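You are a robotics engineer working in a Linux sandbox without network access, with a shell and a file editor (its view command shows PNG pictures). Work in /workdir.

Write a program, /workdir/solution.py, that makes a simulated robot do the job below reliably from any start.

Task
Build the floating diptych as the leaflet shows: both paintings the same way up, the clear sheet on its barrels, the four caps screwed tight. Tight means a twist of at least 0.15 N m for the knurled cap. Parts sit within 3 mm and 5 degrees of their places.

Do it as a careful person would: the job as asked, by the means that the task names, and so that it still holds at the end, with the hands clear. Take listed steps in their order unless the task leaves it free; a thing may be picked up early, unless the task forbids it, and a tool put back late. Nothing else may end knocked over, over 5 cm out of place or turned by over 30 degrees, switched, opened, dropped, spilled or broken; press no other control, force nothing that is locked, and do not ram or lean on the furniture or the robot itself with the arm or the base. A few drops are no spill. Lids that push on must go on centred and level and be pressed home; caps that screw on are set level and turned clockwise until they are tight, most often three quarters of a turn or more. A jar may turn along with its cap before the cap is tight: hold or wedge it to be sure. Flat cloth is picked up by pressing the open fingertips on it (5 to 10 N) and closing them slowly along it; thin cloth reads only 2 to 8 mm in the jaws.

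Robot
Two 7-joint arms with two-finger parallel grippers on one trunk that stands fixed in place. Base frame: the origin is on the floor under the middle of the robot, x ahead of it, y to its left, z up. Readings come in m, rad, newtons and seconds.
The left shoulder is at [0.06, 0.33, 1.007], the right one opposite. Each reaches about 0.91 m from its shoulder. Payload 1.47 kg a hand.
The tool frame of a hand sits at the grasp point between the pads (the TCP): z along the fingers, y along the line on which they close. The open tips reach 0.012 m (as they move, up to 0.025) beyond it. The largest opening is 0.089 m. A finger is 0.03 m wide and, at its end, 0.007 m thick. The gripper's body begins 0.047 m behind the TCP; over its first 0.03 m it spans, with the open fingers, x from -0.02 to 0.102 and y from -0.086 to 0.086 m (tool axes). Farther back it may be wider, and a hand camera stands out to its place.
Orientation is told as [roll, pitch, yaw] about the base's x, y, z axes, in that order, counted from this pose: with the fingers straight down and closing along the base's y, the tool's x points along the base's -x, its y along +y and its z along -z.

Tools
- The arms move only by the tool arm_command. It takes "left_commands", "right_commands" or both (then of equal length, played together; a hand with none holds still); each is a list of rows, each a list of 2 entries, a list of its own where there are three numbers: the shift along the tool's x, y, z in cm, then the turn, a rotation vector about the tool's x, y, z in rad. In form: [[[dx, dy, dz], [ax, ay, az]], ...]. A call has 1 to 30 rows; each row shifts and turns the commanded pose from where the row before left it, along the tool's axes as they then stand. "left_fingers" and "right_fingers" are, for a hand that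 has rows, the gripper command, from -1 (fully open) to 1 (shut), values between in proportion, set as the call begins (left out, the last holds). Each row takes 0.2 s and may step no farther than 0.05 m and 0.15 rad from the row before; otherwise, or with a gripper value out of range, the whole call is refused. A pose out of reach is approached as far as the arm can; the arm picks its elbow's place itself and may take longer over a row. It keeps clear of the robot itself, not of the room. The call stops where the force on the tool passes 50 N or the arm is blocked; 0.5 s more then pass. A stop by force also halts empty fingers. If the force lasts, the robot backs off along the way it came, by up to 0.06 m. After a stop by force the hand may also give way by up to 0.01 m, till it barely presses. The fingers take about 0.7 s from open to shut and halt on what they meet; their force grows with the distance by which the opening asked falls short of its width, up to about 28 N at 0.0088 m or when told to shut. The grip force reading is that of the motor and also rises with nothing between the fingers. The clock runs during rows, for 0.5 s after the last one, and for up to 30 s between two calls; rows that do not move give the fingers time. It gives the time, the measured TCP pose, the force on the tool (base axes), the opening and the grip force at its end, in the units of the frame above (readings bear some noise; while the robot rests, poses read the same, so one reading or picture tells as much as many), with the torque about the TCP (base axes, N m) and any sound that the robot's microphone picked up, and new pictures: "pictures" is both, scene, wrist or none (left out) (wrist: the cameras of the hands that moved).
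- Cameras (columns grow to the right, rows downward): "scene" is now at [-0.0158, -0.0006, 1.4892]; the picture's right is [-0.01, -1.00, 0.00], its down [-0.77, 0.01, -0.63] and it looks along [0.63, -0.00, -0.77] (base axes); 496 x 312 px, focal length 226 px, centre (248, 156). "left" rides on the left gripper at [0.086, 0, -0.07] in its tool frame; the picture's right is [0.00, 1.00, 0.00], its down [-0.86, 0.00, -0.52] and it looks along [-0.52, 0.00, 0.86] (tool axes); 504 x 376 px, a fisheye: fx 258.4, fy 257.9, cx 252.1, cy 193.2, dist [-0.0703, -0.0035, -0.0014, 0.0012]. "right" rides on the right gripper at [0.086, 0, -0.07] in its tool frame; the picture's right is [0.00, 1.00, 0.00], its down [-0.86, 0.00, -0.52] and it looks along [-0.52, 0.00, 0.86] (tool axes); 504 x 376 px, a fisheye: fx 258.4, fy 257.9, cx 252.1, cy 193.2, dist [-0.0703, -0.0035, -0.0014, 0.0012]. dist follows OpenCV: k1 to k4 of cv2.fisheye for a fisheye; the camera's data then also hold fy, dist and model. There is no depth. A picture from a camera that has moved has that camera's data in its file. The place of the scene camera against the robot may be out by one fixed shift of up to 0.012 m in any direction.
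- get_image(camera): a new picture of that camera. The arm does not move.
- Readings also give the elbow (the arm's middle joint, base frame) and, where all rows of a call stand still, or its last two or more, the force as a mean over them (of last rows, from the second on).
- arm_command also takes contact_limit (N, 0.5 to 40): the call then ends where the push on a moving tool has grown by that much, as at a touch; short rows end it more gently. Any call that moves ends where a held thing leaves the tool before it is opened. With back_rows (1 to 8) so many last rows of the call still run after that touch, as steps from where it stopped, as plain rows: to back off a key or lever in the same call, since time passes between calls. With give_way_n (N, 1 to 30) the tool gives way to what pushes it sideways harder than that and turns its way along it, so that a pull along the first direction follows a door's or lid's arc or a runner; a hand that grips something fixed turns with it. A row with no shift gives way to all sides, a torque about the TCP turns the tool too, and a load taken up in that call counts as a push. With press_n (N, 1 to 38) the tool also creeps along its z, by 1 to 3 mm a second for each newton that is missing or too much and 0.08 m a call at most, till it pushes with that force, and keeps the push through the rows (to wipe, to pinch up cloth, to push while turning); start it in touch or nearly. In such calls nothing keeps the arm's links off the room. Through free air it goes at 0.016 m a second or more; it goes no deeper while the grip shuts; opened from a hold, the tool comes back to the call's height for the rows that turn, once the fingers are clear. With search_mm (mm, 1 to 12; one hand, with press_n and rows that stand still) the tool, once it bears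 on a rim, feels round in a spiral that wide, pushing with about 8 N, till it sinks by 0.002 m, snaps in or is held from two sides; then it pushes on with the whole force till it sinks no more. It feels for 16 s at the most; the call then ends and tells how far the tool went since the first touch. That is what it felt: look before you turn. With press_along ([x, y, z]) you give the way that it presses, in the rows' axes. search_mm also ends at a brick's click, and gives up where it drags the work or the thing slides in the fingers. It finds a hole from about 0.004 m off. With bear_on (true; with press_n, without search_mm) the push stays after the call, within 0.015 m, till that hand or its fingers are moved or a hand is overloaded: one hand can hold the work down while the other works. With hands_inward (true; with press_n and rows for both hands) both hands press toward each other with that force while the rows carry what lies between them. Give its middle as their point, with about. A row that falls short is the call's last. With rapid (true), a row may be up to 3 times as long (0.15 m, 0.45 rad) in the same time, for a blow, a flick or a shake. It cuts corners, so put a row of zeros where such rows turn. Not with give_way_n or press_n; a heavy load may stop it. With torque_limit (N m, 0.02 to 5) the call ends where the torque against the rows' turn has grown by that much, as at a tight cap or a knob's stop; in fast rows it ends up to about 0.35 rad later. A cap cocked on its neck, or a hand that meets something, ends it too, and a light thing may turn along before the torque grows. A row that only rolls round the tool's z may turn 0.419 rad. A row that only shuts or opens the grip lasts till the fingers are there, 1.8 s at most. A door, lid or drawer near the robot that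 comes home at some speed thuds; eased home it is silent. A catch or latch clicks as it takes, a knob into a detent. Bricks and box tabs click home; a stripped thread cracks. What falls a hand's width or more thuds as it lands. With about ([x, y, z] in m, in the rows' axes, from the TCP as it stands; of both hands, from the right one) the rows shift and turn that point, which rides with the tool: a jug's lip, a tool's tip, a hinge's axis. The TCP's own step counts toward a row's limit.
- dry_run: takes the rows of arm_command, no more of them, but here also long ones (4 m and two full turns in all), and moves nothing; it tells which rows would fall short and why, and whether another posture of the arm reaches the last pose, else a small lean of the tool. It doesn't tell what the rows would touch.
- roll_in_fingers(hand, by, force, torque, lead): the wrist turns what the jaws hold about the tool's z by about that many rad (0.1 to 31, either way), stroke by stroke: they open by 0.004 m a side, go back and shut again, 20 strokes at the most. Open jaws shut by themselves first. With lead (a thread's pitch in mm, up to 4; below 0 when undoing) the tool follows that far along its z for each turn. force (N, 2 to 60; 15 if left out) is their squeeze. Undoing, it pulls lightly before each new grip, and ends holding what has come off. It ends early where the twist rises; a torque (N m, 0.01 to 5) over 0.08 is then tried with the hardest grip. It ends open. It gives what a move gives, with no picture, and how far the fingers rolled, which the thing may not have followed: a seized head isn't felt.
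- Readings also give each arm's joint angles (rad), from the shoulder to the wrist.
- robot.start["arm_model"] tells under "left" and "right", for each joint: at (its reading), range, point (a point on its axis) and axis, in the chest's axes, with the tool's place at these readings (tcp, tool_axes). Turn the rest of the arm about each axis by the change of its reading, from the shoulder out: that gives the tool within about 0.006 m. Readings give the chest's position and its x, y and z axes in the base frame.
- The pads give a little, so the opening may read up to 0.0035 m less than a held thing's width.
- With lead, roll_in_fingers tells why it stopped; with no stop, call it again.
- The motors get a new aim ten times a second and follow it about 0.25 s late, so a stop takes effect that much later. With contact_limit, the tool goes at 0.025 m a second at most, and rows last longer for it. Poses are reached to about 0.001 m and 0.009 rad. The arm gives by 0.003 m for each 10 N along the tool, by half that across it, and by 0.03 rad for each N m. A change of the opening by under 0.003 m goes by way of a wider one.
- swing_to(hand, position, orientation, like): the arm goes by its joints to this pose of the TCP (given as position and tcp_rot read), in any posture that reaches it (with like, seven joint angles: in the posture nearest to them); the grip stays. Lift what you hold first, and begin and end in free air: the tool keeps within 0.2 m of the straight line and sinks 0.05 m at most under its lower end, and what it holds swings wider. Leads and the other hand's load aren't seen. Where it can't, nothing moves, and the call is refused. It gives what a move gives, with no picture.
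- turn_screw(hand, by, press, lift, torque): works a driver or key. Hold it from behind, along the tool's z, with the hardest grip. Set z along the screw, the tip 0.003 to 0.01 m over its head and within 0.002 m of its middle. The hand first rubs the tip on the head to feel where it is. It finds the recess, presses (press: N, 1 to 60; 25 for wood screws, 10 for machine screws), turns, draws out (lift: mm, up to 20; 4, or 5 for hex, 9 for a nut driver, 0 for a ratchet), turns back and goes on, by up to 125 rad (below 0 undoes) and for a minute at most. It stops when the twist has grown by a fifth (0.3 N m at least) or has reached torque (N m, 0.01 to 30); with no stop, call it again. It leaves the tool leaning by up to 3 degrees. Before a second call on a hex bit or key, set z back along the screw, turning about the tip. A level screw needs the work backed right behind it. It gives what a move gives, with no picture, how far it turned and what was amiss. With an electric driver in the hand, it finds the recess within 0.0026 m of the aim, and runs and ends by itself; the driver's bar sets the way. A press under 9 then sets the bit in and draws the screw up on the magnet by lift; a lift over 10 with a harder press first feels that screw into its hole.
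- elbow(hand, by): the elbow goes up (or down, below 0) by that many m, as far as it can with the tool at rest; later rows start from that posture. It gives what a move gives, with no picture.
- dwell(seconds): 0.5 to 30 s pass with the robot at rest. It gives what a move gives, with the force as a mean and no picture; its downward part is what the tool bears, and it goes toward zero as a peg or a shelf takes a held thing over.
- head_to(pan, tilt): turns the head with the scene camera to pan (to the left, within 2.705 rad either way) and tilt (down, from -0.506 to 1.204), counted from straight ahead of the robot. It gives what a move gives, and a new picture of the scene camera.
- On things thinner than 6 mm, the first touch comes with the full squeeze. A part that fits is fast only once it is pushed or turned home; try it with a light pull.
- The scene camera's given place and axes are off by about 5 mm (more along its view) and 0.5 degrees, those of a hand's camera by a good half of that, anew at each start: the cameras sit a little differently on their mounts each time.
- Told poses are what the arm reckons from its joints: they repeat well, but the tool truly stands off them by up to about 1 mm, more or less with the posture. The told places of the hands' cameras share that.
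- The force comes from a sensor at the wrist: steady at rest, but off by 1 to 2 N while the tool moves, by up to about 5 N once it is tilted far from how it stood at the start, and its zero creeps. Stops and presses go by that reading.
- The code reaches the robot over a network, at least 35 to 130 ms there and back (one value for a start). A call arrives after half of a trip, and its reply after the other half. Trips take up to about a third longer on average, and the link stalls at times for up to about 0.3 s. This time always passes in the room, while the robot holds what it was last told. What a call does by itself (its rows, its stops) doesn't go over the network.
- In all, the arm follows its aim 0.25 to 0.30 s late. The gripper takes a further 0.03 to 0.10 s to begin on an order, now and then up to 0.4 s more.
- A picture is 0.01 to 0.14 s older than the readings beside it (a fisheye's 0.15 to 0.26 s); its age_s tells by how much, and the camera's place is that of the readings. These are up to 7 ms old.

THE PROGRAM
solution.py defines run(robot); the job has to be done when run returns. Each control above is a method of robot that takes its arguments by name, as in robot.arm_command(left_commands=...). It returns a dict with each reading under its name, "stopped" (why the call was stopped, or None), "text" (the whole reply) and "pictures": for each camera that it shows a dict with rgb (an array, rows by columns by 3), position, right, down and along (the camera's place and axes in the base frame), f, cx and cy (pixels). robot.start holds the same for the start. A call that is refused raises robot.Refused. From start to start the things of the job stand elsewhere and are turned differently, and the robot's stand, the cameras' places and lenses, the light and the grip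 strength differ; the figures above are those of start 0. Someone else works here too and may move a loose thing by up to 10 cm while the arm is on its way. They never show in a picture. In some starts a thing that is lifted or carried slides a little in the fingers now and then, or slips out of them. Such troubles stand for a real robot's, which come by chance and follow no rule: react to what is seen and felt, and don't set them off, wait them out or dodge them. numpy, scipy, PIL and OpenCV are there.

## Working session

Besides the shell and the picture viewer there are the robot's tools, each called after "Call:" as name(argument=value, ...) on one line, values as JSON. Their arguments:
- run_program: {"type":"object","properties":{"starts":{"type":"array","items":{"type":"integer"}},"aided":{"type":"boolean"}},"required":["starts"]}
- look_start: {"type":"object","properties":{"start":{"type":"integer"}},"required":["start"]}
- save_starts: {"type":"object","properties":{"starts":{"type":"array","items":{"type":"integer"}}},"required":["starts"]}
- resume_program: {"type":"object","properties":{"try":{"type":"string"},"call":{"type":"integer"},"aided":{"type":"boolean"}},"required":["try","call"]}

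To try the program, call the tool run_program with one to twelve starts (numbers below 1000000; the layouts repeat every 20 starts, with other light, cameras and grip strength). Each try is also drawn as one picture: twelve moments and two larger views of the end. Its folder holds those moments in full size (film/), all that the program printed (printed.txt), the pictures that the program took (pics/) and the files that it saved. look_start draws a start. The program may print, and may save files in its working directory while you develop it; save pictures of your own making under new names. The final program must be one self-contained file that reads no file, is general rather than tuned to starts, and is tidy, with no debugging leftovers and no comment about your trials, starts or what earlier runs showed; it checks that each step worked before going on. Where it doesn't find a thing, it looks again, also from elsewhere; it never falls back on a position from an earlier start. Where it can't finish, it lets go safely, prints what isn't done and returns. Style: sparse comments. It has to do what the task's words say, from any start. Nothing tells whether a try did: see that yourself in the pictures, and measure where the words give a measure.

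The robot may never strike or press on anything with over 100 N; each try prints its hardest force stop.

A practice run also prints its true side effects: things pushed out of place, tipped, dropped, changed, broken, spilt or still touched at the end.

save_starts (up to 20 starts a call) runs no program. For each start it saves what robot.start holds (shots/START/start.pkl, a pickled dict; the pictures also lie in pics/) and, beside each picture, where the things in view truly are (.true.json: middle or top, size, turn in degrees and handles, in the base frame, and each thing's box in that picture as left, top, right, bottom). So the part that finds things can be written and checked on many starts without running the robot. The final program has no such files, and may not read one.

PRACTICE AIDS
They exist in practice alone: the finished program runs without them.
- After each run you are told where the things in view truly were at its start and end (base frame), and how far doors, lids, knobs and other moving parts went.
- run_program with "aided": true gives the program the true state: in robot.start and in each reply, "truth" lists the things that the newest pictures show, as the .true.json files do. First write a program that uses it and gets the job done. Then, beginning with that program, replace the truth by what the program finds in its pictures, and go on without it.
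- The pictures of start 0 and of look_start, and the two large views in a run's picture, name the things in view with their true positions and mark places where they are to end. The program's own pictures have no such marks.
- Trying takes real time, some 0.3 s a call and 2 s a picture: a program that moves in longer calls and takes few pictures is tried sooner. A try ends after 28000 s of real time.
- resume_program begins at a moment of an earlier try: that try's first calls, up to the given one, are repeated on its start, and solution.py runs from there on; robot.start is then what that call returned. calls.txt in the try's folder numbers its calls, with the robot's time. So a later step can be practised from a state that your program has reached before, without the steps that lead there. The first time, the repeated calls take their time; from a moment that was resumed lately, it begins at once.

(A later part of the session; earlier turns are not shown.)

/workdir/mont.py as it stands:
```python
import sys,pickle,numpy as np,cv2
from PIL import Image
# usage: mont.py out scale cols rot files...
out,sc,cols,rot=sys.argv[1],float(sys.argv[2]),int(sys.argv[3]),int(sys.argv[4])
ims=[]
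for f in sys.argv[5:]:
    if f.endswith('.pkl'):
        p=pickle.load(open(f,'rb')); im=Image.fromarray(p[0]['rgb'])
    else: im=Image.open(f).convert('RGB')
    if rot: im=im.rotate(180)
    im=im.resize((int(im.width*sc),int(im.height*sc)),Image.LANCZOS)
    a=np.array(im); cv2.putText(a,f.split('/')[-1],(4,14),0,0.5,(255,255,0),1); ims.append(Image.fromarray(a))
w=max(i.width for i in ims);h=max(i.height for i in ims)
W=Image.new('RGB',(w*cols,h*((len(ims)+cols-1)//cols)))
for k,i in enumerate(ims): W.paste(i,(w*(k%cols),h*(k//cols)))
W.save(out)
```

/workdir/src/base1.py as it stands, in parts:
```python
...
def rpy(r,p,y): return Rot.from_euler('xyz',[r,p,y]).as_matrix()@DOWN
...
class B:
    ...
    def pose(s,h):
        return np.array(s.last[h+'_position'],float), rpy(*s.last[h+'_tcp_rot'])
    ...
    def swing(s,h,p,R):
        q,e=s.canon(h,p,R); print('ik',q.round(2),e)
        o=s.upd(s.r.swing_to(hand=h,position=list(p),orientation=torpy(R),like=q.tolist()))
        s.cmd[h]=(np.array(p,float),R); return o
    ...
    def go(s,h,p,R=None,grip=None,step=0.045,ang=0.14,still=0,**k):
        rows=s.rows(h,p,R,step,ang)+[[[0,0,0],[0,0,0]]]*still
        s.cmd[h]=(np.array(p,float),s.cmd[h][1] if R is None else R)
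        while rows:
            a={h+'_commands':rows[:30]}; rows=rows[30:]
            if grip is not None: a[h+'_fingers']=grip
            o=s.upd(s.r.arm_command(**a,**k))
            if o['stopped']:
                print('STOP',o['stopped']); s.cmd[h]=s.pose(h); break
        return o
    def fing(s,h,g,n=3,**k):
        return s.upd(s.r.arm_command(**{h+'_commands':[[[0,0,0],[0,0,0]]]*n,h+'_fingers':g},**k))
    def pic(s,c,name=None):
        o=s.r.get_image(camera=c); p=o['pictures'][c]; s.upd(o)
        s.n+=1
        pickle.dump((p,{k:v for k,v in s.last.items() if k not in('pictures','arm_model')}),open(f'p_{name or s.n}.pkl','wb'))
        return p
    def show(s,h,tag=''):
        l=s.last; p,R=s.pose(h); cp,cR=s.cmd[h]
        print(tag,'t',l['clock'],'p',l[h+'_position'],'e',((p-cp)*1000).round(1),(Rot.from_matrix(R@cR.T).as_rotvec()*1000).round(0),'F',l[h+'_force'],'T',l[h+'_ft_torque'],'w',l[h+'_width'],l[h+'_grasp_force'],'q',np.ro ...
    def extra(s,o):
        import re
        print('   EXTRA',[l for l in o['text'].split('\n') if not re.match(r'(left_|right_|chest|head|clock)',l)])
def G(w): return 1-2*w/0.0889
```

```bash
cd /workdir; cat $(ls -d runs/* | tail -1)/printed.txt
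```

```text
ik [-0.53 -0.49  0.    2.26 -0.    1.37 -0.53] 1.6429370783885957e-05
 t 3.2 p [0.3499, 0.5004, 1.0496] e [-0.1  0.4 -0.4] [-2. -2.  2.] F [0.1, 0.2, -0.1] T [-0.02, 0.0, 0.0] w 0.0889 0.0 q [-0.51 -0.49 -0.02  2.26 -0.01  1.36 -0.52]
   EXTRA []
ik [ 0.08 -0.3   0.    2.11 -0.    1.33  0.08] 7.566969704328853e-07
 t 6.5 p [0.4498, -0.2994, 1.05] e [-0.2  0.6  0. ] [ 2. -2.  2.] F [0.0, 0.2, 0.0] T [-0.03, -0.01, 0.0] w 0.0889 0.0 q [ 0.03 -0.3   0.04  2.11  0.01  1.33  0.06]
   EXTRA []
{'stopped': None, 'text': 'right hand would fall short: row 1 (row 1: the arm is stretched; short by 0.083 m and 0.0 rad; no clear posture reaches the last pose from here)', 'right hand would fall short': 'row 1 (row 1: the arm is stretched; short by 0.083 m and 0.0 rad; no clear posture reaches the last pose from here)', 'pictures': {}}
every row is in reach
every row is in reach
 t 8.4 p [0.6004, -0.3003, 0.9] e [ 0.4 -0.3  0. ] [ 2.  2. -0.] F [0.2, 0.1, 0.4] T [-0.02, -0.01, -0.01] w 0.0889 0.1 q [ 0.02  0.3   0.03  1.85 -0.01  0.99  0.06]
   EXTRA ["right joints allow a turn about the tool's z of: [3.142, -3.665]"]
   dw t 9.5 p [0.5999, -0.3004, 0.8999] e [-0.1 -0.4 -0.1] [ 2. -2. -0.] F [0.0, -0.1, 0.0] T [0.02, -0.01, -0.01] w 0.0889 0.1 q [ 0.02  0.3   0.03  1.86 -0.01  0.98  0.06]
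 t 12.0 p [0.4003, -0.0001, 0.8997] e [ 0.3 -0.1 -0.3] [ 0. -2.  0.] F [-0.2, 0.1, 0.2] T [-0.01, -0.03, -0.01] w 0.0889 0.0 q [ 0.44  0.1   0.34  2.14 -0.04  0.92  0.8 ]
   EXTRA ["right joints allow a turn about the tool's z of: [2.269, -3.84]"]
   dw t 13.1 p [0.4006, -0.0004, 0.8999] e [ 0.6 -0.4 -0.1] [ 4. -0. -1.] F [0.0, 0.2, -0.1] T [-0.03, 0.0, -0.01] w 0.0889 0.0 q [ 0.44  0.09  0.34  2.14 -0.04  0.91  0.8 ]
 t 15.9 p [0.3998, -0.0006, 0.8998] e [-0.2 -0.6 -0.2] [ 1. -4. -2.] F [-0.2, 0.1, 0.0] T [-0.01, -0.03, -0.01] w 0.0889 0.1 q [ 0.5   0.09  0.27  2.14 -0.03  0.91  2.27]
   EXTRA ["right joints allow a turn about the tool's z of: [0.698, -5.236]"]
   dw t 17.0 p [0.3999, -0.0006, 0.8998] e [-0.1 -0.6 -0.2] [ 2. -4.  0.] F [-0.1, 0.3, 0.0] T [-0.05, -0.03, -0.01] w 0.0889 0.1 q [ 0.5   0.09  0.27  2.14 -0.03  0.91  2.26]
 t 19.8 p [0.4002, -0.0001, 0.8998] e [ 0.2 -0.1 -0.2] [ 3. -0. -2.] F [0.0, 0.1, 0.2] T [-0.01, 0.0, -0.01] w 0.0889 0.0 q [ 0.44  0.1   0.34  2.14 -0.04  0.91  0.8 ]
   EXTRA ["right joints allow a turn about the tool's z of: [2.269, -3.84]"]
   dw t 20.9 p [0.4002, -0.0001, 0.8998] e [ 0.2 -0.1 -0.2] [3. 0. 0.] F [0.0, 0.1, 0.0] T [-0.01, 0.0, 0.0] w 0.0889 0.1 q [ 0.44  0.1   0.34  2.14 -0.04  0.91  0.8 ]
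 t 24.0 p [0.4002, -0.0002, 0.9001] e [ 0.2 -0.2  0.1] [ 0.  0. -0.] F [-0.1, 0.0, -0.1] T [0.0, -0.02, -0.01] w 0.0889 0.0 q [ 0.36  0.1   0.42  2.13 -0.05  0.92 -0.76]
   EXTRA ["right joints allow a turn about the tool's z of: [3.84, -2.269]"]
   dw t 25.1 p [0.4001, -0.0001, 0.9001] e [ 0.1 -0.1  0.1] [ 0.  0. -0.] F [-0.2, 0.3, 0.1] T [-0.04, -0.03, 0.0] w 0.0889 0.2 q [ 0.36  0.1   0.42  2.13 -0.05  0.92 -0.76]
 t 28.1 p [0.4001, -0.0002, 0.9004] e [ 0.1 -0.2  0.4] [ 2. -2.  2.] F [0.2, 0.1, 0.0] T [-0.03, 0.03, -0.01] w 0.0889 0.2 q [ 0.28  0.1   0.5   2.14 -0.06  0.92 -2.33]
   EXTRA ["right joints allow a turn about the tool's z of: [5.411, -0.698]"]
   dw t 29.2 p [0.4, -0.0001, 0.9004] e [ 0.  -0.1  0.4] [ 2. -2.  0.] F [-0.1, 0.2, -0.1] T [-0.04, -0.02, -0.01] w 0.0889 0.0 q [ 0.28  0.1   0.5   2.14 -0.06  0.92 -2.33]
 t 32.2 p [0.2996, -0.3007, 0.8997] e [-0.4 -0.7 -0.3] [-0. -4. -2.] F [0.2, 0.0, -0.2] T [0.01, 0.05, 0.0] w 0.0889 0.2 q [-0.07 -0.8   0.2   2.88  0.16  1.05 -1.58]
   EXTRA ["right joints allow a turn about the tool's z of: [5.585, -2.793]"]
   dw t 33.3 p [0.3002, -0.3002, 0.9] e [ 0.2 -0.2  0. ] [-4. -1.  2.] F [-0.1, 0.1, -0.2] T [-0.01, -0.01, 0.0] w 0.0889 0.0 q [-0.07 -0.8   0.2   2.88  0.16  1.05 -1.58]
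 t 36.4 p [0.5007, -0.2505, 0.9003] e [ 0.7 -0.5  0.3] [ 2. -4. -2.] F [0.0, 0.2, 0.1] T [-0.02, -0.02, 0.0] w 0.0889 0.1 q [-0.39  0.01  0.57  2.24 -0.    0.9   0.18]
   EXTRA ["right joints allow a turn about the tool's z of: [2.793, -3.142]"]
   dw t 37.5 p [0.5002, -0.2508, 0.9002] e [ 0.2 -0.8  0.2] [ 2. -6.  1.] F [-0.1, 0.1, -0.1] T [-0.01, -0.02, 0.0] w 0.0889 0.1 q [-0.39  0.01  0.57  2.24 -0.    0.89  0.18]
above t 39.3 p [0.5004, -0.1899, 0.7853] e [0.4 0.1 0.3] [ 2.  1. -2.] F [0.0, 0.0, 0.0] T [0.0, 0.0, -0.01] w 0.0889 0.0 q [-0.26  0.34  0.56  2.26 -0.31  0.61  0.53]
STOP stopped in row 15 (right hand): the force on the tool changed by as much as was asked; the commanded pose now lies on the row's line, as far along as the tool got
touch 0.0889 t 42.9 p [0.5006, -0.1899, 0.7614] e [0. 0. 0.] [0. 0. 0.] F [0.1, 0.3, 0.3] T [-0.05, 0.02, -0.01] w 0.0889 0.1 q [-0.23  0.4   0.52  2.26 -0.37  0.56  0.57]
   EXTRA ["right joints allow a turn about the tool's z of: [3.491, -4.189]", "stopped in row 15 (right hand): the force on the tool changed by as much as was asked; the commanded pose now lies on the row's line, as far along as the tool got"]
   dw t 44.0 p [0.5006, -0.1899, 0.7615] e [0.  0.  0.1] [0. 0. 0.] F [0.1, 0.1, 0.4] T [-0.05, 0.02, -0.01] w 0.0889 0.1 q [-0.23  0.4   0.52  2.26 -0.36  0.56  0.57]
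above t 45.5 p [0.4995, -0.1901, 0.785] e [-0.5 -0.1  0. ] [ 2.  1. -2.] F [-0.2, 0.3, 0.1] T [-0.04, -0.04, -0.01] w 0.0699 0.1 q [-0.26  0.33  0.56  2.27 -0.3   0.61  0.53]
STOP stopped in row 11 (right hand): the force on the tool changed by as much as was asked; the commanded pose now lies on the row's line, as far along as the tool got
touch 0.07 t 48.3 p [0.5002, -0.1905, 0.7679] e [0. 0. 0.] [0. 0. 0.] F [-0.1, 0.1, 0.6] T [-0.03, -0.01, 0.0] w 0.0699 0.2 q [-0.23  0.38  0.53  2.26 -0.35  0.57  0.56]
   EXTRA ["right joints allow a turn about the tool's z of: [3.491, -4.189]", "stopped in row 11 (right hand): the force on the tool changed by as much as was asked; the commanded pose now lies on the row's line, as far along as the tool got"]
   dw t 49.4 p [0.5002, -0.1906, 0.7679] e [ 0.  -0.1  0. ] [-0. -1. -0.] F [0.0, 0.2, 0.4] T [-0.04, 0.02, 0.0] w 0.0699 0.0 q [-0.23  0.38  0.53  2.26 -0.35  0.57  0.56]
above t 50.8 p [0.4999, -0.1897, 0.7849] e [-0.1  0.3 -0.1] [ 2. -0. -2.] F [0.0, 0.1, -0.1] T [-0.01, 0.0, 0.0] w 0.0559 0.0 q [-0.25  0.33  0.56  2.26 -0.3   0.61  0.52]
STOP stopped in row 9 (right hand): the force on the tool changed by as much as was asked; the commanded pose now lies on the row's line, as far along as the tool got
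touch 0.056 t 53.3 p [0.4998, -0.1899, 0.771] e [0. 0. 0.] [0. 0. 0.] F [0.0, 0.2, 0.5] T [-0.06, 0.02, -0.01] w 0.0559 0.0 q [-0.23  0.37  0.53  2.26 -0.34  0.58  0.55]
   EXTRA ["right joints allow a turn about the tool's z of: [3.491, -4.189]", "stopped in row 9 (right hand): the force on the tool changed by as much as was asked; the commanded pose now lies on the row's line, as far along as the tool got"]
   dw t 54.4 p [0.4998, -0.1899, 0.771] e [0. 0. 0.] [0. 0. 0.] F [0.0, 0.1, 0.5] T [-0.04, 0.03, -0.01] w 0.0559 0.6 q [-0.23  0.37  0.53  2.26 -0.34  0.58  0.55]
above t 55.8 p [0.4998, -0.1897, 0.7851] e [-0.2  0.3  0.1] [-9.  2.  7.] F [0.3, 0.1, 0.0] T [-0.01, 0.04, -0.01] w 0.0399 0.0 q [-0.24  0.33  0.55  2.26 -0.31  0.62  0.53]
STOP stopped in row 9 (right hand): the force on the tool changed by as much as was asked; the commanded pose now lies on the row's line, as far along as the tool got
touch 0.04 t 58.1 p [0.5001, -0.1897, 0.7735] e [0. 0. 0.] [0. 0. 0.] F [-0.1, 0.0, 0.7] T [-0.02, 0.01, 0.0] w 0.0399 0.1 q [-0.23  0.36  0.53  2.26 -0.34  0.59  0.55]
   EXTRA ["right joints allow a turn about the tool's z of: [3.491, -4.014]", "stopped in row 9 (right hand): the force on the tool changed by as much as was asked; the commanded pose now lies on the row's line, as far along as the tool got"]
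   dw t 59.2 p [0.5001, -0.1897, 0.7735] e [0. 0. 0.] [0. 0. 0.] F [0.0, 0.1, 0.3] T [-0.02, 0.02, 0.01] w 0.0399 0.1 q [-0.22  0.36  0.52  2.26 -0.34  0.59  0.55]
above t 60.7 p [0.499, -0.1904, 0.7847] e [-1.  -0.4 -0.3] [-0. -7. -2.] F [0.4, 0.1, 0.0] T [-0.01, 0.06, 0.0] w 0.0247 0.1 q [-0.25  0.32  0.55  2.28 -0.3   0.6   0.53]
STOP stopped in row 8 (right hand): the force on the tool changed by as much as was asked; the commanded pose now lies on the row's line, as far along as the tool got
touch 0.025 t 62.8 p [0.4996, -0.1904, 0.7744] e [0. 0. 0.] [0. 0. 0.] F [0.3, 0.0, 0.4] T [-0.03, 0.04, 0.01] w 0.0247 0.4 q [-0.23  0.35  0.52  2.28 -0.33  0.58  0.55]
   EXTRA ["right joints allow a turn about the tool's z of: [2.793, -4.014]", "stopped in row 8 (right hand): the force on the tool changed by as much as was asked; the commanded pose now lies on the row's line, as far along as the tool got"]
   dw t 63.9 p [0.4995, -0.1905, 0.7744] e [-0.1 -0.1  0. ] [0. 0. 0.] F [0.2, 0.0, 0.3] T [-0.02, 0.05, 0.01] w 0.0251 0.2 q [-0.23  0.35  0.52  2.28 -0.33  0.57  0.55]
above t 65.3 p [0.5004, -0.1894, 0.7847] e [ 0.4  0.6 -0.3] [ 0.  2. -2.] F [0.3, 0.2, -0.2] T [-0.04, 0.04, 0.0] w 0.0122 0.0 q [-0.24  0.33  0.54  2.26 -0.3   0.61  0.52]
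STOP stopped in row 8 (right hand): the force on the tool changed by as much as was asked; the commanded pose now lies on the row's line, as far along as the tool got
touch 0.012 t 67.5 p [0.5003, -0.1896, 0.7744] e [0. 0. 0.] [0. 0. 0.] F [0.4, 0.3, 0.3] T [-0.06, 0.06, 0.01] w 0.0122 0.1 q [-0.23  0.36  0.52  2.26 -0.32  0.59  0.54]
   EXTRA ["right joints allow a turn about the tool's z of: [2.793, -4.014]", "stopped in row 8 (right hand): the force on the tool changed by as much as was asked; the commanded pose now lies on the row's line, as far along as the tool got"]
   dw t 68.6 p [0.5004, -0.1895, 0.7744] e [0.1 0.1 0. ] [0. 0. 0.] F [0.2, 0.2, 0.3] T [-0.05, 0.05, 0.0] w 0.0122 0.1 q [-0.23  0.36  0.52  2.26 -0.32  0.59  0.54]
above t 70.0 p [0.4992, -0.1899, 0.7845] e [-0.8  0.1 -0.5] [ 0.  2. -2.] F [0.3, 0.2, 0.1] T [-0.03, 0.04, 0.01] w 0.0 23.4 q [-0.24  0.33  0.54  2.27 -0.29  0.61  0.52]
STOP stopped in row 8 (right hand): the force on the tool changed by as much as was asked; the commanded pose now lies on the row's line, as far along as the tool got
touch 0 t 72.2 p [0.4999, -0.1901, 0.7735] e [0. 0. 0.] [0. 0. 0.] F [0.2, 0.2, 0.3] T [-0.04, 0.05, 0.0] w 0.0 22.0 q [-0.22  0.36  0.52  2.26 -0.32  0.59  0.54]
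   EXTRA ["right joints allow a turn about the tool's z of: [2.793, -4.014]", "stopped in row 8 (right hand): the force on the tool changed by as much as was asked; the commanded pose now lies on the row's line, as far along as the tool got"]
   dw t 73.3 p [0.5, -0.19, 0.7735] e [0.1 0.1 0. ] [0. 0. 0.] F [0.1, 0.1, 0.2] T [-0.02, 0.01, -0.01] w 0.0 22.2 q [-0.22  0.36  0.52  2.26 -0.32  0.59  0.54]
```

```bash
cd /workdir; cat > src/cam.py <<'E'
import numpy as np, cv2, math
class Cam:
    def __init__(s,p):
        s.rgb=p['rgb']; s.pos=np.array(p['position'],float)
        R=np.array([p['right'],p['down'],p['along']],float).T
        u,_,vt=np.linalg.svd(R); s.R=u@vt
        s.f=np.array([p['f'],p.get('fy',p['f'])]); s.c=np.array([p['cx'],p['cy']]); s.k=p.get('dist')
    def proj(s,P):
        q=(np.asarray(P,float)-s.pos)@s.R
        if s.k is None: return q[...,:2]/q[...,2:]*s.f+s.c
        r=np.hypot(q[...,0],q[...,1])+1e-12; t=np.arctan2(r,q[...,2]); t2=t*t; k=s.k
        d=t*(1+t2*(k[0]+t2*(k[1]+t2*(k[2]+t2*k[3]))))
        return q[...,:2]*(d/r)[...,None]*s.f+s.c
    def ray(s,uv):
        m=(np.asarray(uv,float)-s.c)/s.f
        if s.k is None: v=np.concatenate([m,np.ones_like(m[...,:1])],-1)
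        else:
            d=np.hypot(m[...,0],m[...,1])+1e-12; t=d.copy(); k=s.k
            for _ in range(10):
                t2=t*t; t=d/(1+t2*(k[0]+t2*(k[1]+t2*(k[2]+t2*k[3]))))
            v=np.concatenate([m*(np.sin(t)/d)[...,None],np.cos(t)[...,None]],-1)
        return v@s.R.T
    def hit(s,uv,z):
        v=s.ray(uv); return s.pos+v*((z-s.pos[2])/v[...,2])[...,None]
    def ortho(s,c,z,hx,hy,res):
        xs=c[0]+np.arange(hx,-hx-1e-9,-res); ys=c[1]+np.arange(hy,-hy-1e-9,-res)
        X,Y=np.meshgrid(xs,ys,indexing='ij'); uv=s.proj(np.stack([X,Y,np.full_like(X,z)],-1)).astype(np.float32)
        return cv2.remap(s.rgb,uv[...,0],uv[...,1],cv2.INTER_CUBIC)
E
python3 - <<'E'
import sys; sys.path.insert(0,'src')
from cam import *
import pickle
from PIL import Image
ims=[]
for n,c,z in (('l4',(0.435,0.12),0.767),('l5',(0.435,0.12),0.767),('l6',(0.425,0.42),0.798)):
    p,_=pickle.load(open(f'runs/003_start7/p_{n}.pkl','rb')); C=Cam(p)
    o=C.ortho(c,z,0.1,0.13,0.0003).copy()
    for k in range(-12,13):
        u=int(round((0.13-k*0.01)/0.0003)); cv2.line(o,(u,0),(u,12 if k%5 else 30),(255,255,0),1)
        v=int(round((0.1-k*0.01)/0.0003)); cv2.line(o,(0,v),(12 if k%5 else 30,v),(255,255,0),1)
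    ims.append(o)
p,_=pickle.load(open(f'runs/003_start7/p_l5.pkl','rb'))
z=cv2.resize(p['rgb'][::-1,::-1][170:270,330:430],(ims[0].shape[1],ims[0].shape[0]),interpolation=cv2.INTER_CUBIC)
Image.fromarray(np.vstack([np.hstack(ims[:2]),np.hstack([ims[2],z])])).save('v/a.png')
E
```

```text
(no output)
```

View /workdir/v/a.png

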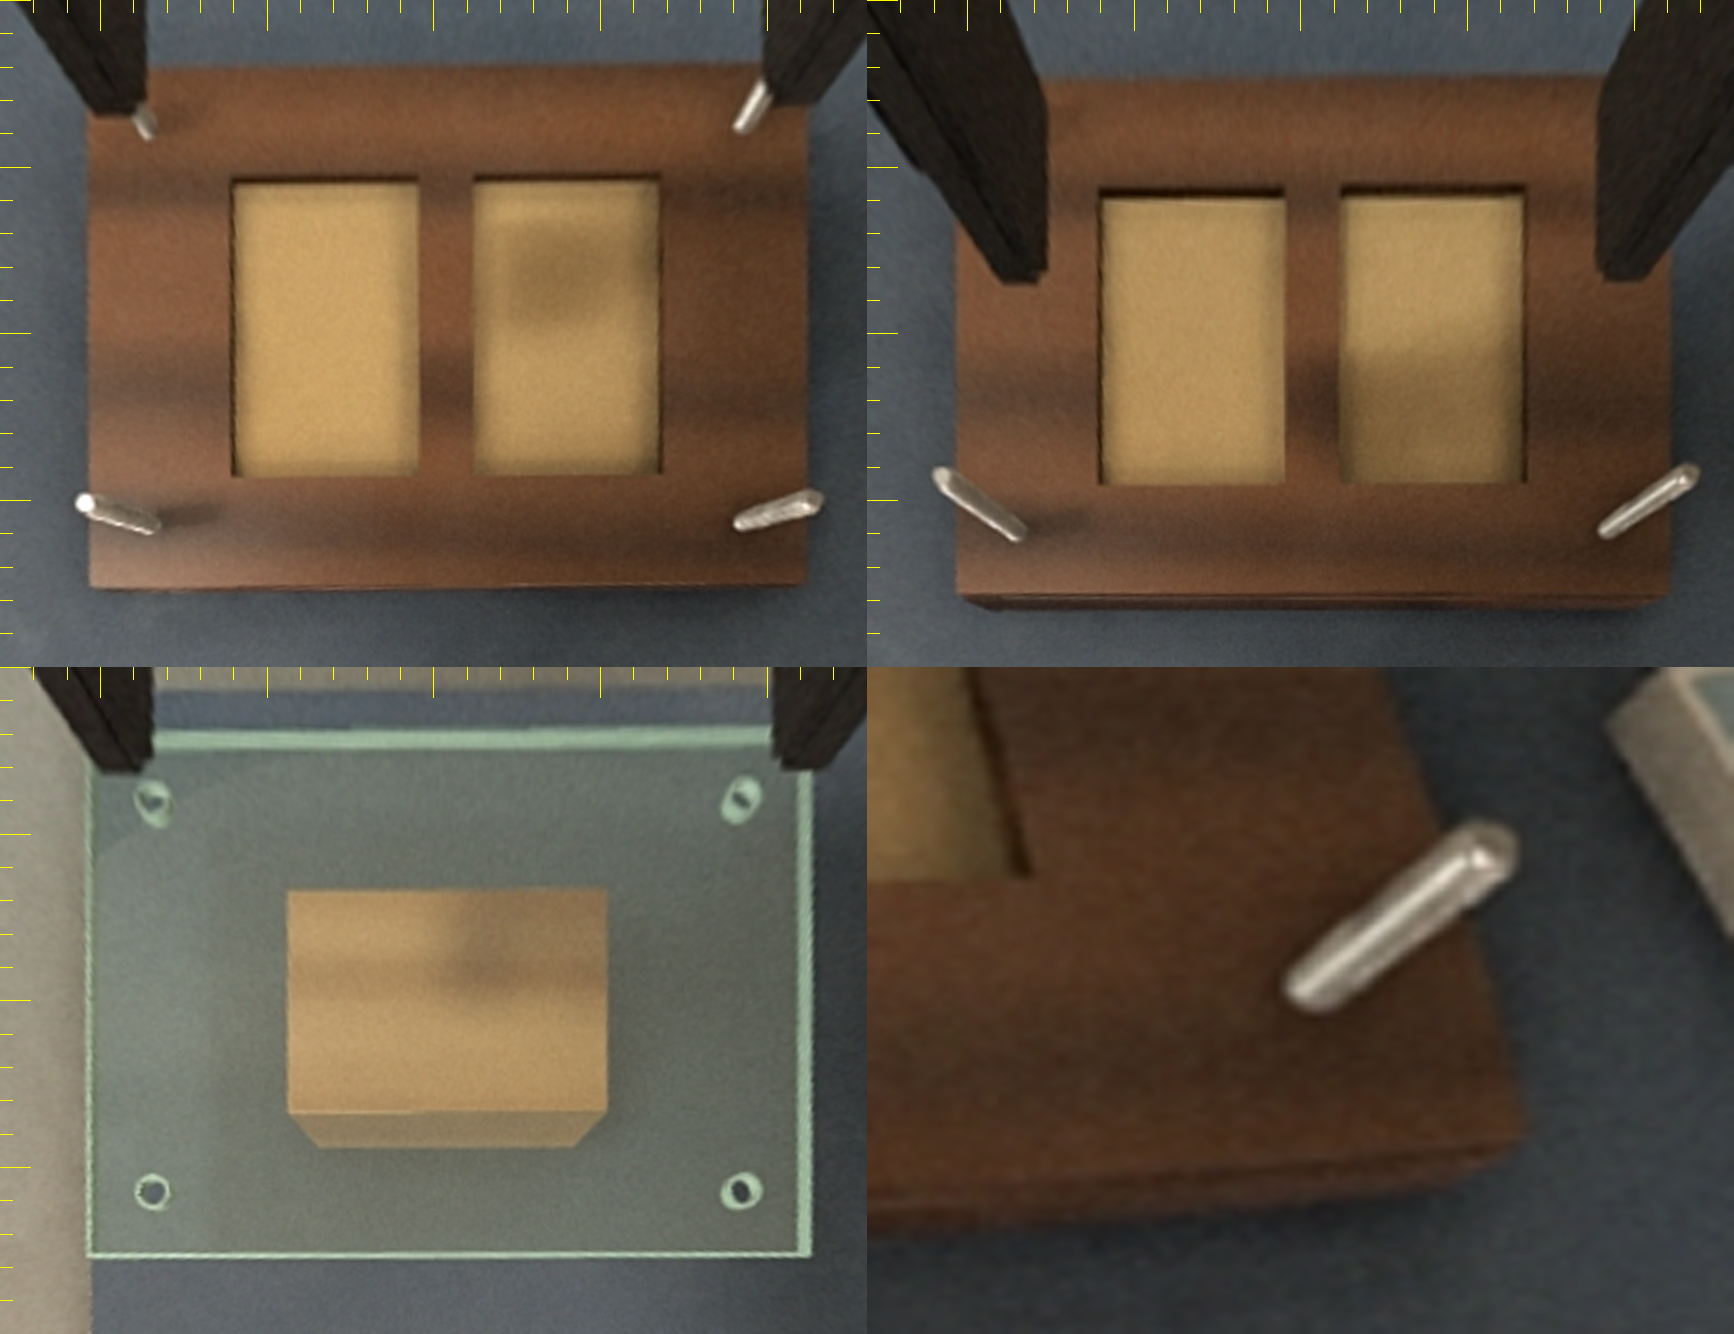

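```bash
cd /workdir; python3 - <<'E'
s=open('src/base1.py').read()
s=s.replace("""        s.cmd[h]=(np.array(p,float),s.cmd[h][1] if R is None else R)
""","""        p0=s.cmd[h][0]; s.cmd[h]=(np.array(p,float),s.cmd[h][1] if R is None else R)
""").replace("""                print('STOP',o['stopped']); s.cmd[h]=s.pose(h); break""","""                if 'as much as was asked' not in o['stopped']: print('STOP',o['stopped'])
                d=np.array(p)-p0; d/=np.linalg.norm(d)+1e-12
                s.cmd[h]=(p0+d*((s.pose(h)[0]-p0)@d),s.cmd[h][1]); break""")
s=s.replace("""        print('   EXTRA',[l for l in o['text'].split('\\n') if not re.match(r'(left_|right_|chest|head|clock)',l)])""","""        print('   EXTRA',[l[:300] for l in o['text'].split('\\n') if not re.match(r'(left_|right_|chest|head|clock|right joints allow|left joints allow)',l)])""")
s+='''
import builtins
_f=open('log.txt','w')
def print(*a): builtins.print(*a,file=_f,flush=True)
'''
open('src/base1.py','w').write(s)
E
cat src/base1.py > solution.py; cat >> solution.py <<'E'
def run(robot):
    b=B(robot); PI=math.pi
    h='right'
    T=robot.start['truth']
    P=np.array([t for t in T if t['name']=='walnut plaque'][0]['centre'])
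    o=b.swing('left',[0.35,0.5,1.05],rpy(0,0,PI))
    o=b.swing(h,[0.42,-0.2,1.05],rpy(0,0,PI))
    for name,dy in(('summer painting',0.037),('evening painting',-0.037)):
        t=[t for t in T if t['name']==name][0]; c=t['centre']; sky=math.radians(t['yaw']+90)
        # hand yaw = sky + PI  (camera on the sky side)
        off=PI if name[0]=='s' else 0
        R=rpy(0,0,sky+off)
        b.go(h,[c[0],c[1],0.84],R,grip=G(0.075),still=1); b.pic(h)
        b.go(h,[c[0],c[1],c[2]-0.0075+0.006+0.022],step=0.02,contact_limit=8); b.show(h,'at')
        o=b.fing(h,G(0.048),4); b.show(h,'grip'); b.extra(o); b.pic(h)
        b.go(h,[c[0],c[1],0.85],step=0.03); b.show(h,'lift')
        R=rpy(0,0,off)
        b.go(h,[P[0],P[1]+dy,0.85],R); b.go(h,[P[0],P[1]+dy,0.805],still=1); b.pic(h)
        o=b.go(h,[P[0],P[1]+dy,0.78],step=0.003,contact_limit=4); b.show(h,'set'); b.extra(o)
        b.fing(h,G(0.063)); b.show(h,'open')
        b.go(h,[P[0],P[1]+dy,0.86],still=1); b.pic(h)
        b.go(h,[0.42,-0.1,0.88],rpy(0,0,-PI/2))
    bs=[t for t in T if t['name']=='spacer barrel']
    for t,(sx,sy) in zip(bs,((1,1),(1,-1),(-1,1),(-1,-1))):
        c=t['centre']; R=rpy(0,0,PI)
        b.go(h,[c[0],c[1],0.88],R,grip=G(0.04)); b.go(h,[c[0],c[1],0.82],still=1); b.pic(h)
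        b.go(h,[c[0],c[1],0.7804],step=0.02,contact_limit=8); b.show(h,'at')
        o=b.fing(h,G(0.011),4); b.show(h,'grip'); b.extra(o)
        b.go(h,[c[0],c[1],0.88],step=0.03); b.show(h,'lift')
        s=P[:2]+[sx*0.06,sy*0.09]
        b.go(h,[*s,0.88]); b.go(h,[*s,0.8364],still=1); b.pic(h); b.show(h,'over')
        o=b.go(h,[*s,0.79],step=0.003,contact_limit=5); b.show(h,'set'); b.extra(o)
        b.fing(h,G(0.03)); b.show(h,'open')
        b.go(h,[*s,0.88],still=1); b.pic(h)
    b.go(h,[0.42,-0.1,0.9]); b.pic('scene')
    print(b.last['truth'])
E
```

```text
(no output)
```

Call:
run_program(starts=[7], aided=true)

```text
start 7: the program ran to its end; ended at 132 s after 84 calls; force stops 0; side effects: none; picture: runs/005_start7/film.png
truly, at the start (base frame, m): summer painting middle [0.402, -0.081, 0.756], turned 12.0 degrees; evening painting middle [0.61, -0.127, 0.753], turned 109.0 degrees; clear cover sheet middle [0.425, 0.42, 0.796], turned -90.0 degrees; spacer barrel middle [0.52, -0.288, 0.76], turned 152.0 degrees; spacer barrel middle [0.244, -0.135, 0.76], turned -147.0 degrees; spacer barrel middle [0.303, 0.104, 0.76], turned -130.0 degrees; spacer barrel middle [0.448, -0.279, 0.76], turned -84.0 degrees; knurled cap middle [0.407, -0.211, 0.756], turned -79.0 degrees; knurled cap middle [0.226, -0.058, 0.747], turned -50.0 degrees; knurled cap middle [0.317, -0.24, 0.756], turned 124.0 degrees; knurled cap middle [0.568, -0.278, 0.756], turned -29.0 degrees; walnut plaque middle [0.435, 0.12, 0.774], turned -90.0 degrees; blue work board middle [0.405, 0.12, 0.767], turned -90.0 degrees; diptych leaflet middle [0.713, 0.193, 0.873], turned -86.0 degrees
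truly, at the end (base frame, m): summer painting middle [0.436, 0.157, 0.77], turned -90.0 degrees; evening painting middle [0.435, 0.084, 0.77], turned -90.0 degrees; clear cover sheet middle [0.425, 0.42, 0.796], turned -90.0 degrees; spacer barrel middle [0.494, 0.21, 0.778], turned 151.0 degrees; spacer barrel middle [0.495, 0.03, 0.778], turned -146.0 degrees; spacer barrel middle [0.375, 0.21, 0.778], turned -131.0 degrees; spacer barrel middle [0.376, 0.029, 0.778], turned -83.0 degrees; knurled cap middle [0.407, -0.211, 0.756], turned -79.0 degrees; knurled cap middle [0.226, -0.058, 0.747], turned -50.0 degrees; knurled cap middle [0.317, -0.24, 0.756], turned 124.0 degrees; knurled cap middle [0.568, -0.278, 0.756], turned -29.0 degrees; walnut plaque middle [0.435, 0.12, 0.774], turned -90.0 degrees; blue work board middle [0.405, 0.12, 0.767], turned -90.0 degrees; diptych leaflet middle [0.713, 0.193, 0.873], turned -86.0 degrees
```

```bash
cd /workdir; R=$(ls -d runs/* | tail -1); cat $R/log.txt | cut -c1-1500; tail -1 $R/calls.txt; python3 mont.py v/a.png 1 4 1 $(for i in 1 2 3 4 5 6 7 8 9 10 11 12 13 14 20 21; do echo $R/p_$i.pkl; done)
```

```text
ik [-0.53 -0.49  0.    2.26  0.    1.37 -0.53] 1.637290570966127e-05
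ik [ 0.35 -0.33  0.    2.13  0.    1.34  0.35] 1.0292826195962519e-06
at t 13.7 p [0.4019, -0.0809, 0.7756] e [-0.1  0.1 -0.9] [-5.  3.  1.] F [0.0, 0.1, 0.2] T [-0.02, -0.01, 0.01] w 0.0748 0.0 q [ 0.6   0.21  0.03  2.42 -0.02  0.52 -1.14]
grip t 15.5 p [0.4019, -0.0809, 0.7759] e [-0.1  0.1 -0.6] [-4.  1.  1.] F [0.0, 0.2, 0.4] T [-0.04, -0.01, 0.01] w 0.0559 20.7 q [ 0.6   0.21  0.03  2.42 -0.02  0.52 -1.14]
   EXTRA []
lift t 16.9 p [0.4016, -0.0811, 0.8493] e [-0.4 -0.1 -0.7] [-5.  3.  1.] F [-0.2, 0.0, 0.0] T [0.01, -0.04, 0.0] w 0.0559 20.7 q [ 0.59  0.03  0.04  2.38 -0.    0.74 -1.15]
set t 23.3 p [0.4355, 0.157, 0.7901] e [ 0.5  0.  -0. ] [-2.  2.  4.] F [0.0, 0.2, 0.7] T [-0.03, 0.01, 0.0] w 0.0559 20.8 q [ 0.98  0.7  -0.08  1.58  0.07  0.87  0.87]
   EXTRA ["stopped in row 8 (right hand): the force on the tool changed by as much as was asked; the commanded pose now lies on the row's line, as far along as the tool got"]
open t 24.7 p [0.4355, 0.157, 0.7901] e [ 0.5  0.  -0. ] [-2.  2.  4.] F [-0.2, 0.3, 0.4] T [-0.05, -0.04, 0.0] w 0.0632 0.1 q [ 0.98  0.7  -0.08  1.58  0.07  0.87  0.87]
at t 34.9 p [0.6093, -0.127, 0.7739] e [-0.7  0.   0.4] [2. 3. 2.] F [-0.3, 0.0, 0.5] T [0.01, -0.05, 0.0] w 0.0753 0.0 q [ 0.52  0.64 -0.19  1.74  0.17  0.78 -0.09]
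grip t 36.9 p [0.6093, -0.127, 0.774] e [-0.7  0.   0.5] [1. 3. 2.] F [-0.2, 0.0, 0.6] T [0.0, -0.03, -0.01] w 0.0564 20.5 q [ 0.52  0.64 -0.19  1.74  0.17  0.78 -0.09]
   EXTRA []
lift t 38.2 p [0.6094, -0.1277, 0.8502] e [-0.6 -0.7  0.2] [1. 3. 2.] F [-0.4, -0.1, 0.2] T [0.01, -0.07, -0.01] w 0.0564 20.3 q [ 0.53  0.52 -0.21  1.7   0.13  0.94 -0.06]
set t 45.7 p [0.4347, 0.0832, 0.7969] e [-0.3  0.2 -0. ] [ 0.  2. -2.] F [-0.1, -0.3, 0.8] T [0.07, -0.04, -0.02] w 0.0559 20.3 q [ 0.53  0.54  0.34  1.86 -0.24  0.78 -2.14]
   EXTRA ["stopped in row 5 (right hand): the force on the tool changed by as much as was asked; the commanded pose now lies on the row's line, as far along as the tool got"]
open t 47.1 p [0.4347, 0.0832, 0.797] e [-0.3  0.2  0.1] [ 0.  2. -2.] F [-0.5, 0.1, 0.4] T [-0.01, -0.07, -0.02] w 0.0632 0.0 q [ 0.53  0.54  0.34  1.86 -0.24  0.78 -2.14]
at t 57.8 p [0.5196, -0.2881, 0.7806] e [-0.4 -0.1  0.2] [2. 3. 2.] F [-0.4, -0.2, 0.2] T [0.03, -0.06, 0.0] w 0.04 0.0 q [ 0.13  0.29 -0.04  2.27  0.03  0.58  0.07]
grip t 59.4 p [0.5196, -0.2881, 0.7805] e [-0.4 -0.1  0.1] [2. 3. 2.] F [-0.3, -0.3, 0.2] T [0.04, -0.06, -0.01] w 0.0189 20.7 q [ 0.13  0.29 -0.04  2.27  0.03  0.58  0.07]
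   EXTRA []
lift t 60.8 p [0.5192, -0.2881, 0.8807] e [-0.8 -0.1  0.7] [2. 3. 2.] F [0.0, -0.3, -0.1] T [0.05, 0.0, -0.01] w 0.0189 20.9 q [ 0.14  0.08 -0.05  2.2   0.01  0.86  0.08]
over t 66.4 p [0.4938, 0.21, 0.8364] e [-1.2  0.   0. ] [ 3. -1.  0.] F [-0.3, -0.3, 0.3] T [0.06, -0.06, -0.01] w 0.0189 21.1 q [ 0.82  0.95  0.14  0.99 -0.13  1.2   0.95]
set t 70.3 p [0.4944, 0.2103, 0.7983] e [-0.6  0.3 -0. ] [ 3. -1.  0.] F [-0.4, -0.3, 0.6] T [0.07, -0.08, 0.0] w 0.0189 20.8 q [ 0.82  1.    0.14  1.02 -0.13  1.12  0.95]
   EXTRA ["stopped in row 16 (right hand): the force on the tool changed by as much as was asked; the commanded pose now lies on the row's line, as far along as the tool got"]
open t 72.1 p [0.4934, 0.2101, 0.7983] e [-1.6  0.1 -0. ] [ 3. -1.  0.] F [-0.1, -0.2, 0.6] T [0.03, -0.02, -0.01] w 0.0297 0.0 q [ 0.82  0.99  0.14  1.03 -0.13  1.12  0.95]
at t 80.2 p [0.2439, -0.1349, 0.7812] e [-0.1  0.1  0.8] [-0. -2. -1.] F [-0.2, -0.2, 0.6] T [0.05, -0.04, -0.01] w 0.0397 0.1 q [ 0.67 -0.27  0.18  2.96  0.1   0.45  0.74]
grip t 82.0 p [0.2438, -0.1349, 0.7812] e [-0.2  0.1  0.8] [ 0. -2.  1.] F [-0.3, -0.3, 0.7] T [0.05, -0.05, 0.0] w 0.0184 14.1 q [ 0.67 -0.27  0.18  2.96  0.1   0.45  0.74]
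   EXTRA []
lift t 83.4 p [0.243, -0.1356, 0.8805] e [-1.  -0.6  0.5] [ 0. -2.  1.] F [-0.1, -0.5, 0.3] T [0.08, -0.01, -0.01] w 0.0184 14.5 q [ 0.7  -0.62  0.12  2.85  0.09  0.91  0.74]
over t 87.2 p [0.4939, 0.0299, 0.8369] e [-1.1 -0.1  0.5] [0. 0. 1.] F [-0.3, -0.2, 0.6] T [0.04, -0.05, 0.0] w 0.0184 14.3 q [ 0.6   0.46  0.1   1.82 -0.06  0.87  0.73]
set t 91.0 p [0.4947, 0.0306, 0.7989] e [-0.3  0.6 -0. ] [ 0. -2.  1.] F [-0.1, -0.3, 0.8] T [0.06, -0.05, 0.0] w 0.0184 14.2 q [ 0.61  0.53  0.1   1.84 -0.07  0.78  0.74]
   EXTRA ["stopped in row 16 (right hand): the force on the tool changed by as much as was asked; the commanded pose now lies on the row's line, as far along as the tool got"]
open t 92.5 p [0.4947, 0.0306, 0.7989] e [-0.3  0.6 -0. ] [ 0. -2.  1.] F [-0.1, -0.5, 0.6] T [0.08, -0.02, -0.01] w 0.0297 0.1 q [ 0.61  0.53  0.1   1.84 -0.07  0.78  0.74]
at t 99.7 p [0.3024, 0.1041, 0.7796] e [-0.6  0.1 -0.8] [ 0.  0. -0.] F [-0.3, -0.3, 0.8] T [0.04, -0.06, -0.01] w 0.0397 0.0 q [ 0.85  0.39  0.22  2.13 -0.14  0.63  1.16]
grip t 101.5 p [0.3025, 0.1041, 0.7796] e [-0.5  0.1 -0.8] [0. 0. 0.] F [-0.3, -0.3, 0.5] T [0.05, -0.05, -0.01] w 0.0189 15.7 q [ 0.85  0.39  0.22  2.13 -0.14  0.63  1.16]
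   EXTRA []
lift t 103.0 p [0.3026, 0.1038, 0.8788] e [-0.4 -0.2 -1.2] [-2. -0.  0.] F [-0.4, -0.4, 0.4] T [0.06, -0.06, -0.01] w 0.0189 15.6 q [ 0.82  0.2   0.25  2.07 -0.06  0.88  1.11]
over t 105.2 p [0.3741, 0.2097, 0.835] e [-0.9 -0.3 -1.4] [0. 0. 1.] F [-0.3, -0.3, 0.6] T [0.06, -0.05, -0.02] w 0.0189 16.4 q [ 0.88  0.67  0.21  1.5  -0.16  0.99  1.14]
set t 109.0 p [0.3746, 0.2103, 0.7972] e [-0.4  0.3 -0. ] [0. 0. 0.] F [-0.3, -0.3, 0.9] T [0.07, -0.08, -0.01] w 0.0189 15.7 q [ 0.89  0.73  0.2   1.52 -0.17  0.92  1.14]
   EXTRA ["stopped in row 16 (right hand): the force on the tool changed by as much as was asked; the commanded pose now lies on the row's line, as far along as the tool got"]
open t 110.4 p [0.3747, 0.2103, 0.7972] e [-0.3  0.3 -0. ] [0. 0. 0.] F [-0.3, -0.3, 0.9] T [0.05, -0.05, -0.01] w 0.03 0.1 q [ 0.89  0.73  0.2   1.52 -0.17  0.92  1.14]
at t 117.9 p [0.4474, -0.2793, 0.7803] e [-0.6 -0.3 -0.1] [ 0.  0. -0.] F [-0.5, -0.2, 0.8] T [0.05, -0.08, -0.01] w 0.04 0.1 q [ 0.26  0.11 -0.13  2.54  0.03  0.49  0.11]
grip t 119.7 p [0.4474, -0.2793, 0.7802] e [-0.6 -0.3 -0.2] [ 0.  0. -0.] F [-0.4, -0.2, 0.9] T [0.04, -0.06, -0.01] w 0.0189 21.3 q [ 0.26  0.11 -0.13  2.54  0.03  0.49  0.11]
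   EXTRA []
lift t 121.2 p [0.4471, -0.2798, 0.8806] e [-0.9 -0.8  0.6] [-0. -2. -0.] F [-0.9, -0.3, 0.4] T [0.05, -0.13, -0.01] w 0.0189 20.6 q [ 0.26 -0.14 -0.13  2.46 -0.02  0.82  0.15]
over t 124.4 p [0.3745, 0.0292, 0.8364] e [-0.5 -0.8  0. ] [-0. -2. -0.] F [-0.4, -0.4, 0.5] T [0.08, -0.07, -0.01] w 0.0189 20.7 q [ 0.59  0.22  0.26  2.19 -0.08  0.74  0.91]
set t 128.1 p [0.3749, 0.0293, 0.7982] e [-0.1 -0.7 -0. ] [ 0.  0. -0.] F [-0.7, 0.0, 1.0] T [0.03, -0.08, -0.01] w 0.0189 20.8 q [ 0.65  0.3   0.2   2.21 -0.1   0.65  0.92]
   EXTRA ["stopped in row 15 (right hand): the force on the tool changed by as much as was asked; the commanded pose now lies on the row's line, as far along as the tool got"]
open t 129.5 p [0.3749, 0.0293, 0.7982] e [-0.1 -0.7 -0. ] [ 0.  0. -0.] F [-0.4, -0.1, 0.7] T [0.03, -0.07, -0.02] w 0.03 0.2 q [ 0.65  0.3   0.2   2.21 -0.1   0.65  0.92]
[{'name': 'summer painting', 'centre': [0.436, 0.157, 0.77], 'size': [0.056, 0.09, 0.015], 'yaw': -90.0, 'tilt': 0, 'foot_top_z': [0.763, 0.778]}, {'name': 'evening painting', 'centre': [0.435, 0.084, 0.77], 'size': [0.056, 0.09, 0.015], 'yaw': -90.0, 'tilt': 0, 'foot_top_z': [0.763, 0.778]}, {'name': 'clear cover sheet', 'centre': [0.425, 0.42, 0.796], 'size': [0.22, 0.16, 0.004], 'yaw': -90.0, 'tilt': 0, 'foot_top_z': [0.794, 0.798]}, {'name': 'spacer barrel', 'centre': [0.494, 0.21, 0.778], 'size': [0.019, 0.018, 0.022], 'yaw': 151.0, 'tilt': 0, 'foot_top_z': [0.767, 0.789]}, {'name': 'spacer barrel', 'centre': [0.495, 0.03, 0.778], 'size': [0.019, 0.018, 0.022], 'yaw': -146.0, 'tilt': 0, 'foot_top_z': [0.767, 0.789]}, {'name': 'spacer barrel', 'centre': [0.375, 0.21, 0.778], 'size': [0.019, 0.018, 0.022], 'yaw': -131.0, 'tilt': 0, 'foot_top_z': [0.767, 0.789]}, {'name': 'spacer barrel', 'centre':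 [0.376, 0.029, 0.778], 'size': [0.019, 0.018, 0.022], 'yaw': -83.0, 'tilt': 0, 'foot_top_z': [0.767, 0.789]}, {'name': 'knurled cap', 'centre': [0.407, -0.211, 0.756], 'size': [0.025, 0.025, 0.014], 'yaw': -79.0, 'tilt': 0, 'foot_top_z': [0.749, 0.763]}, {'name': 'knurled cap', 'centre': [0.226, -0.058, 0.747], 'size': [0.025, 0.025, 0.014], 'yaw': -50.0, 'tilt': 0, 'foot_top_z': [0.74, 0.754]}, {'name': 'knurled cap', 'centre': [0.317, -0.24, 0.756], 'size': [0.025, 0.025, 0.014], 'yaw': 124.0, 'tilt': 0, 'foot_top_z': [0.749, 0.763]}, {'name': 'knurled cap', 'centre': [0.568, -
84 132.2 s get_image
```

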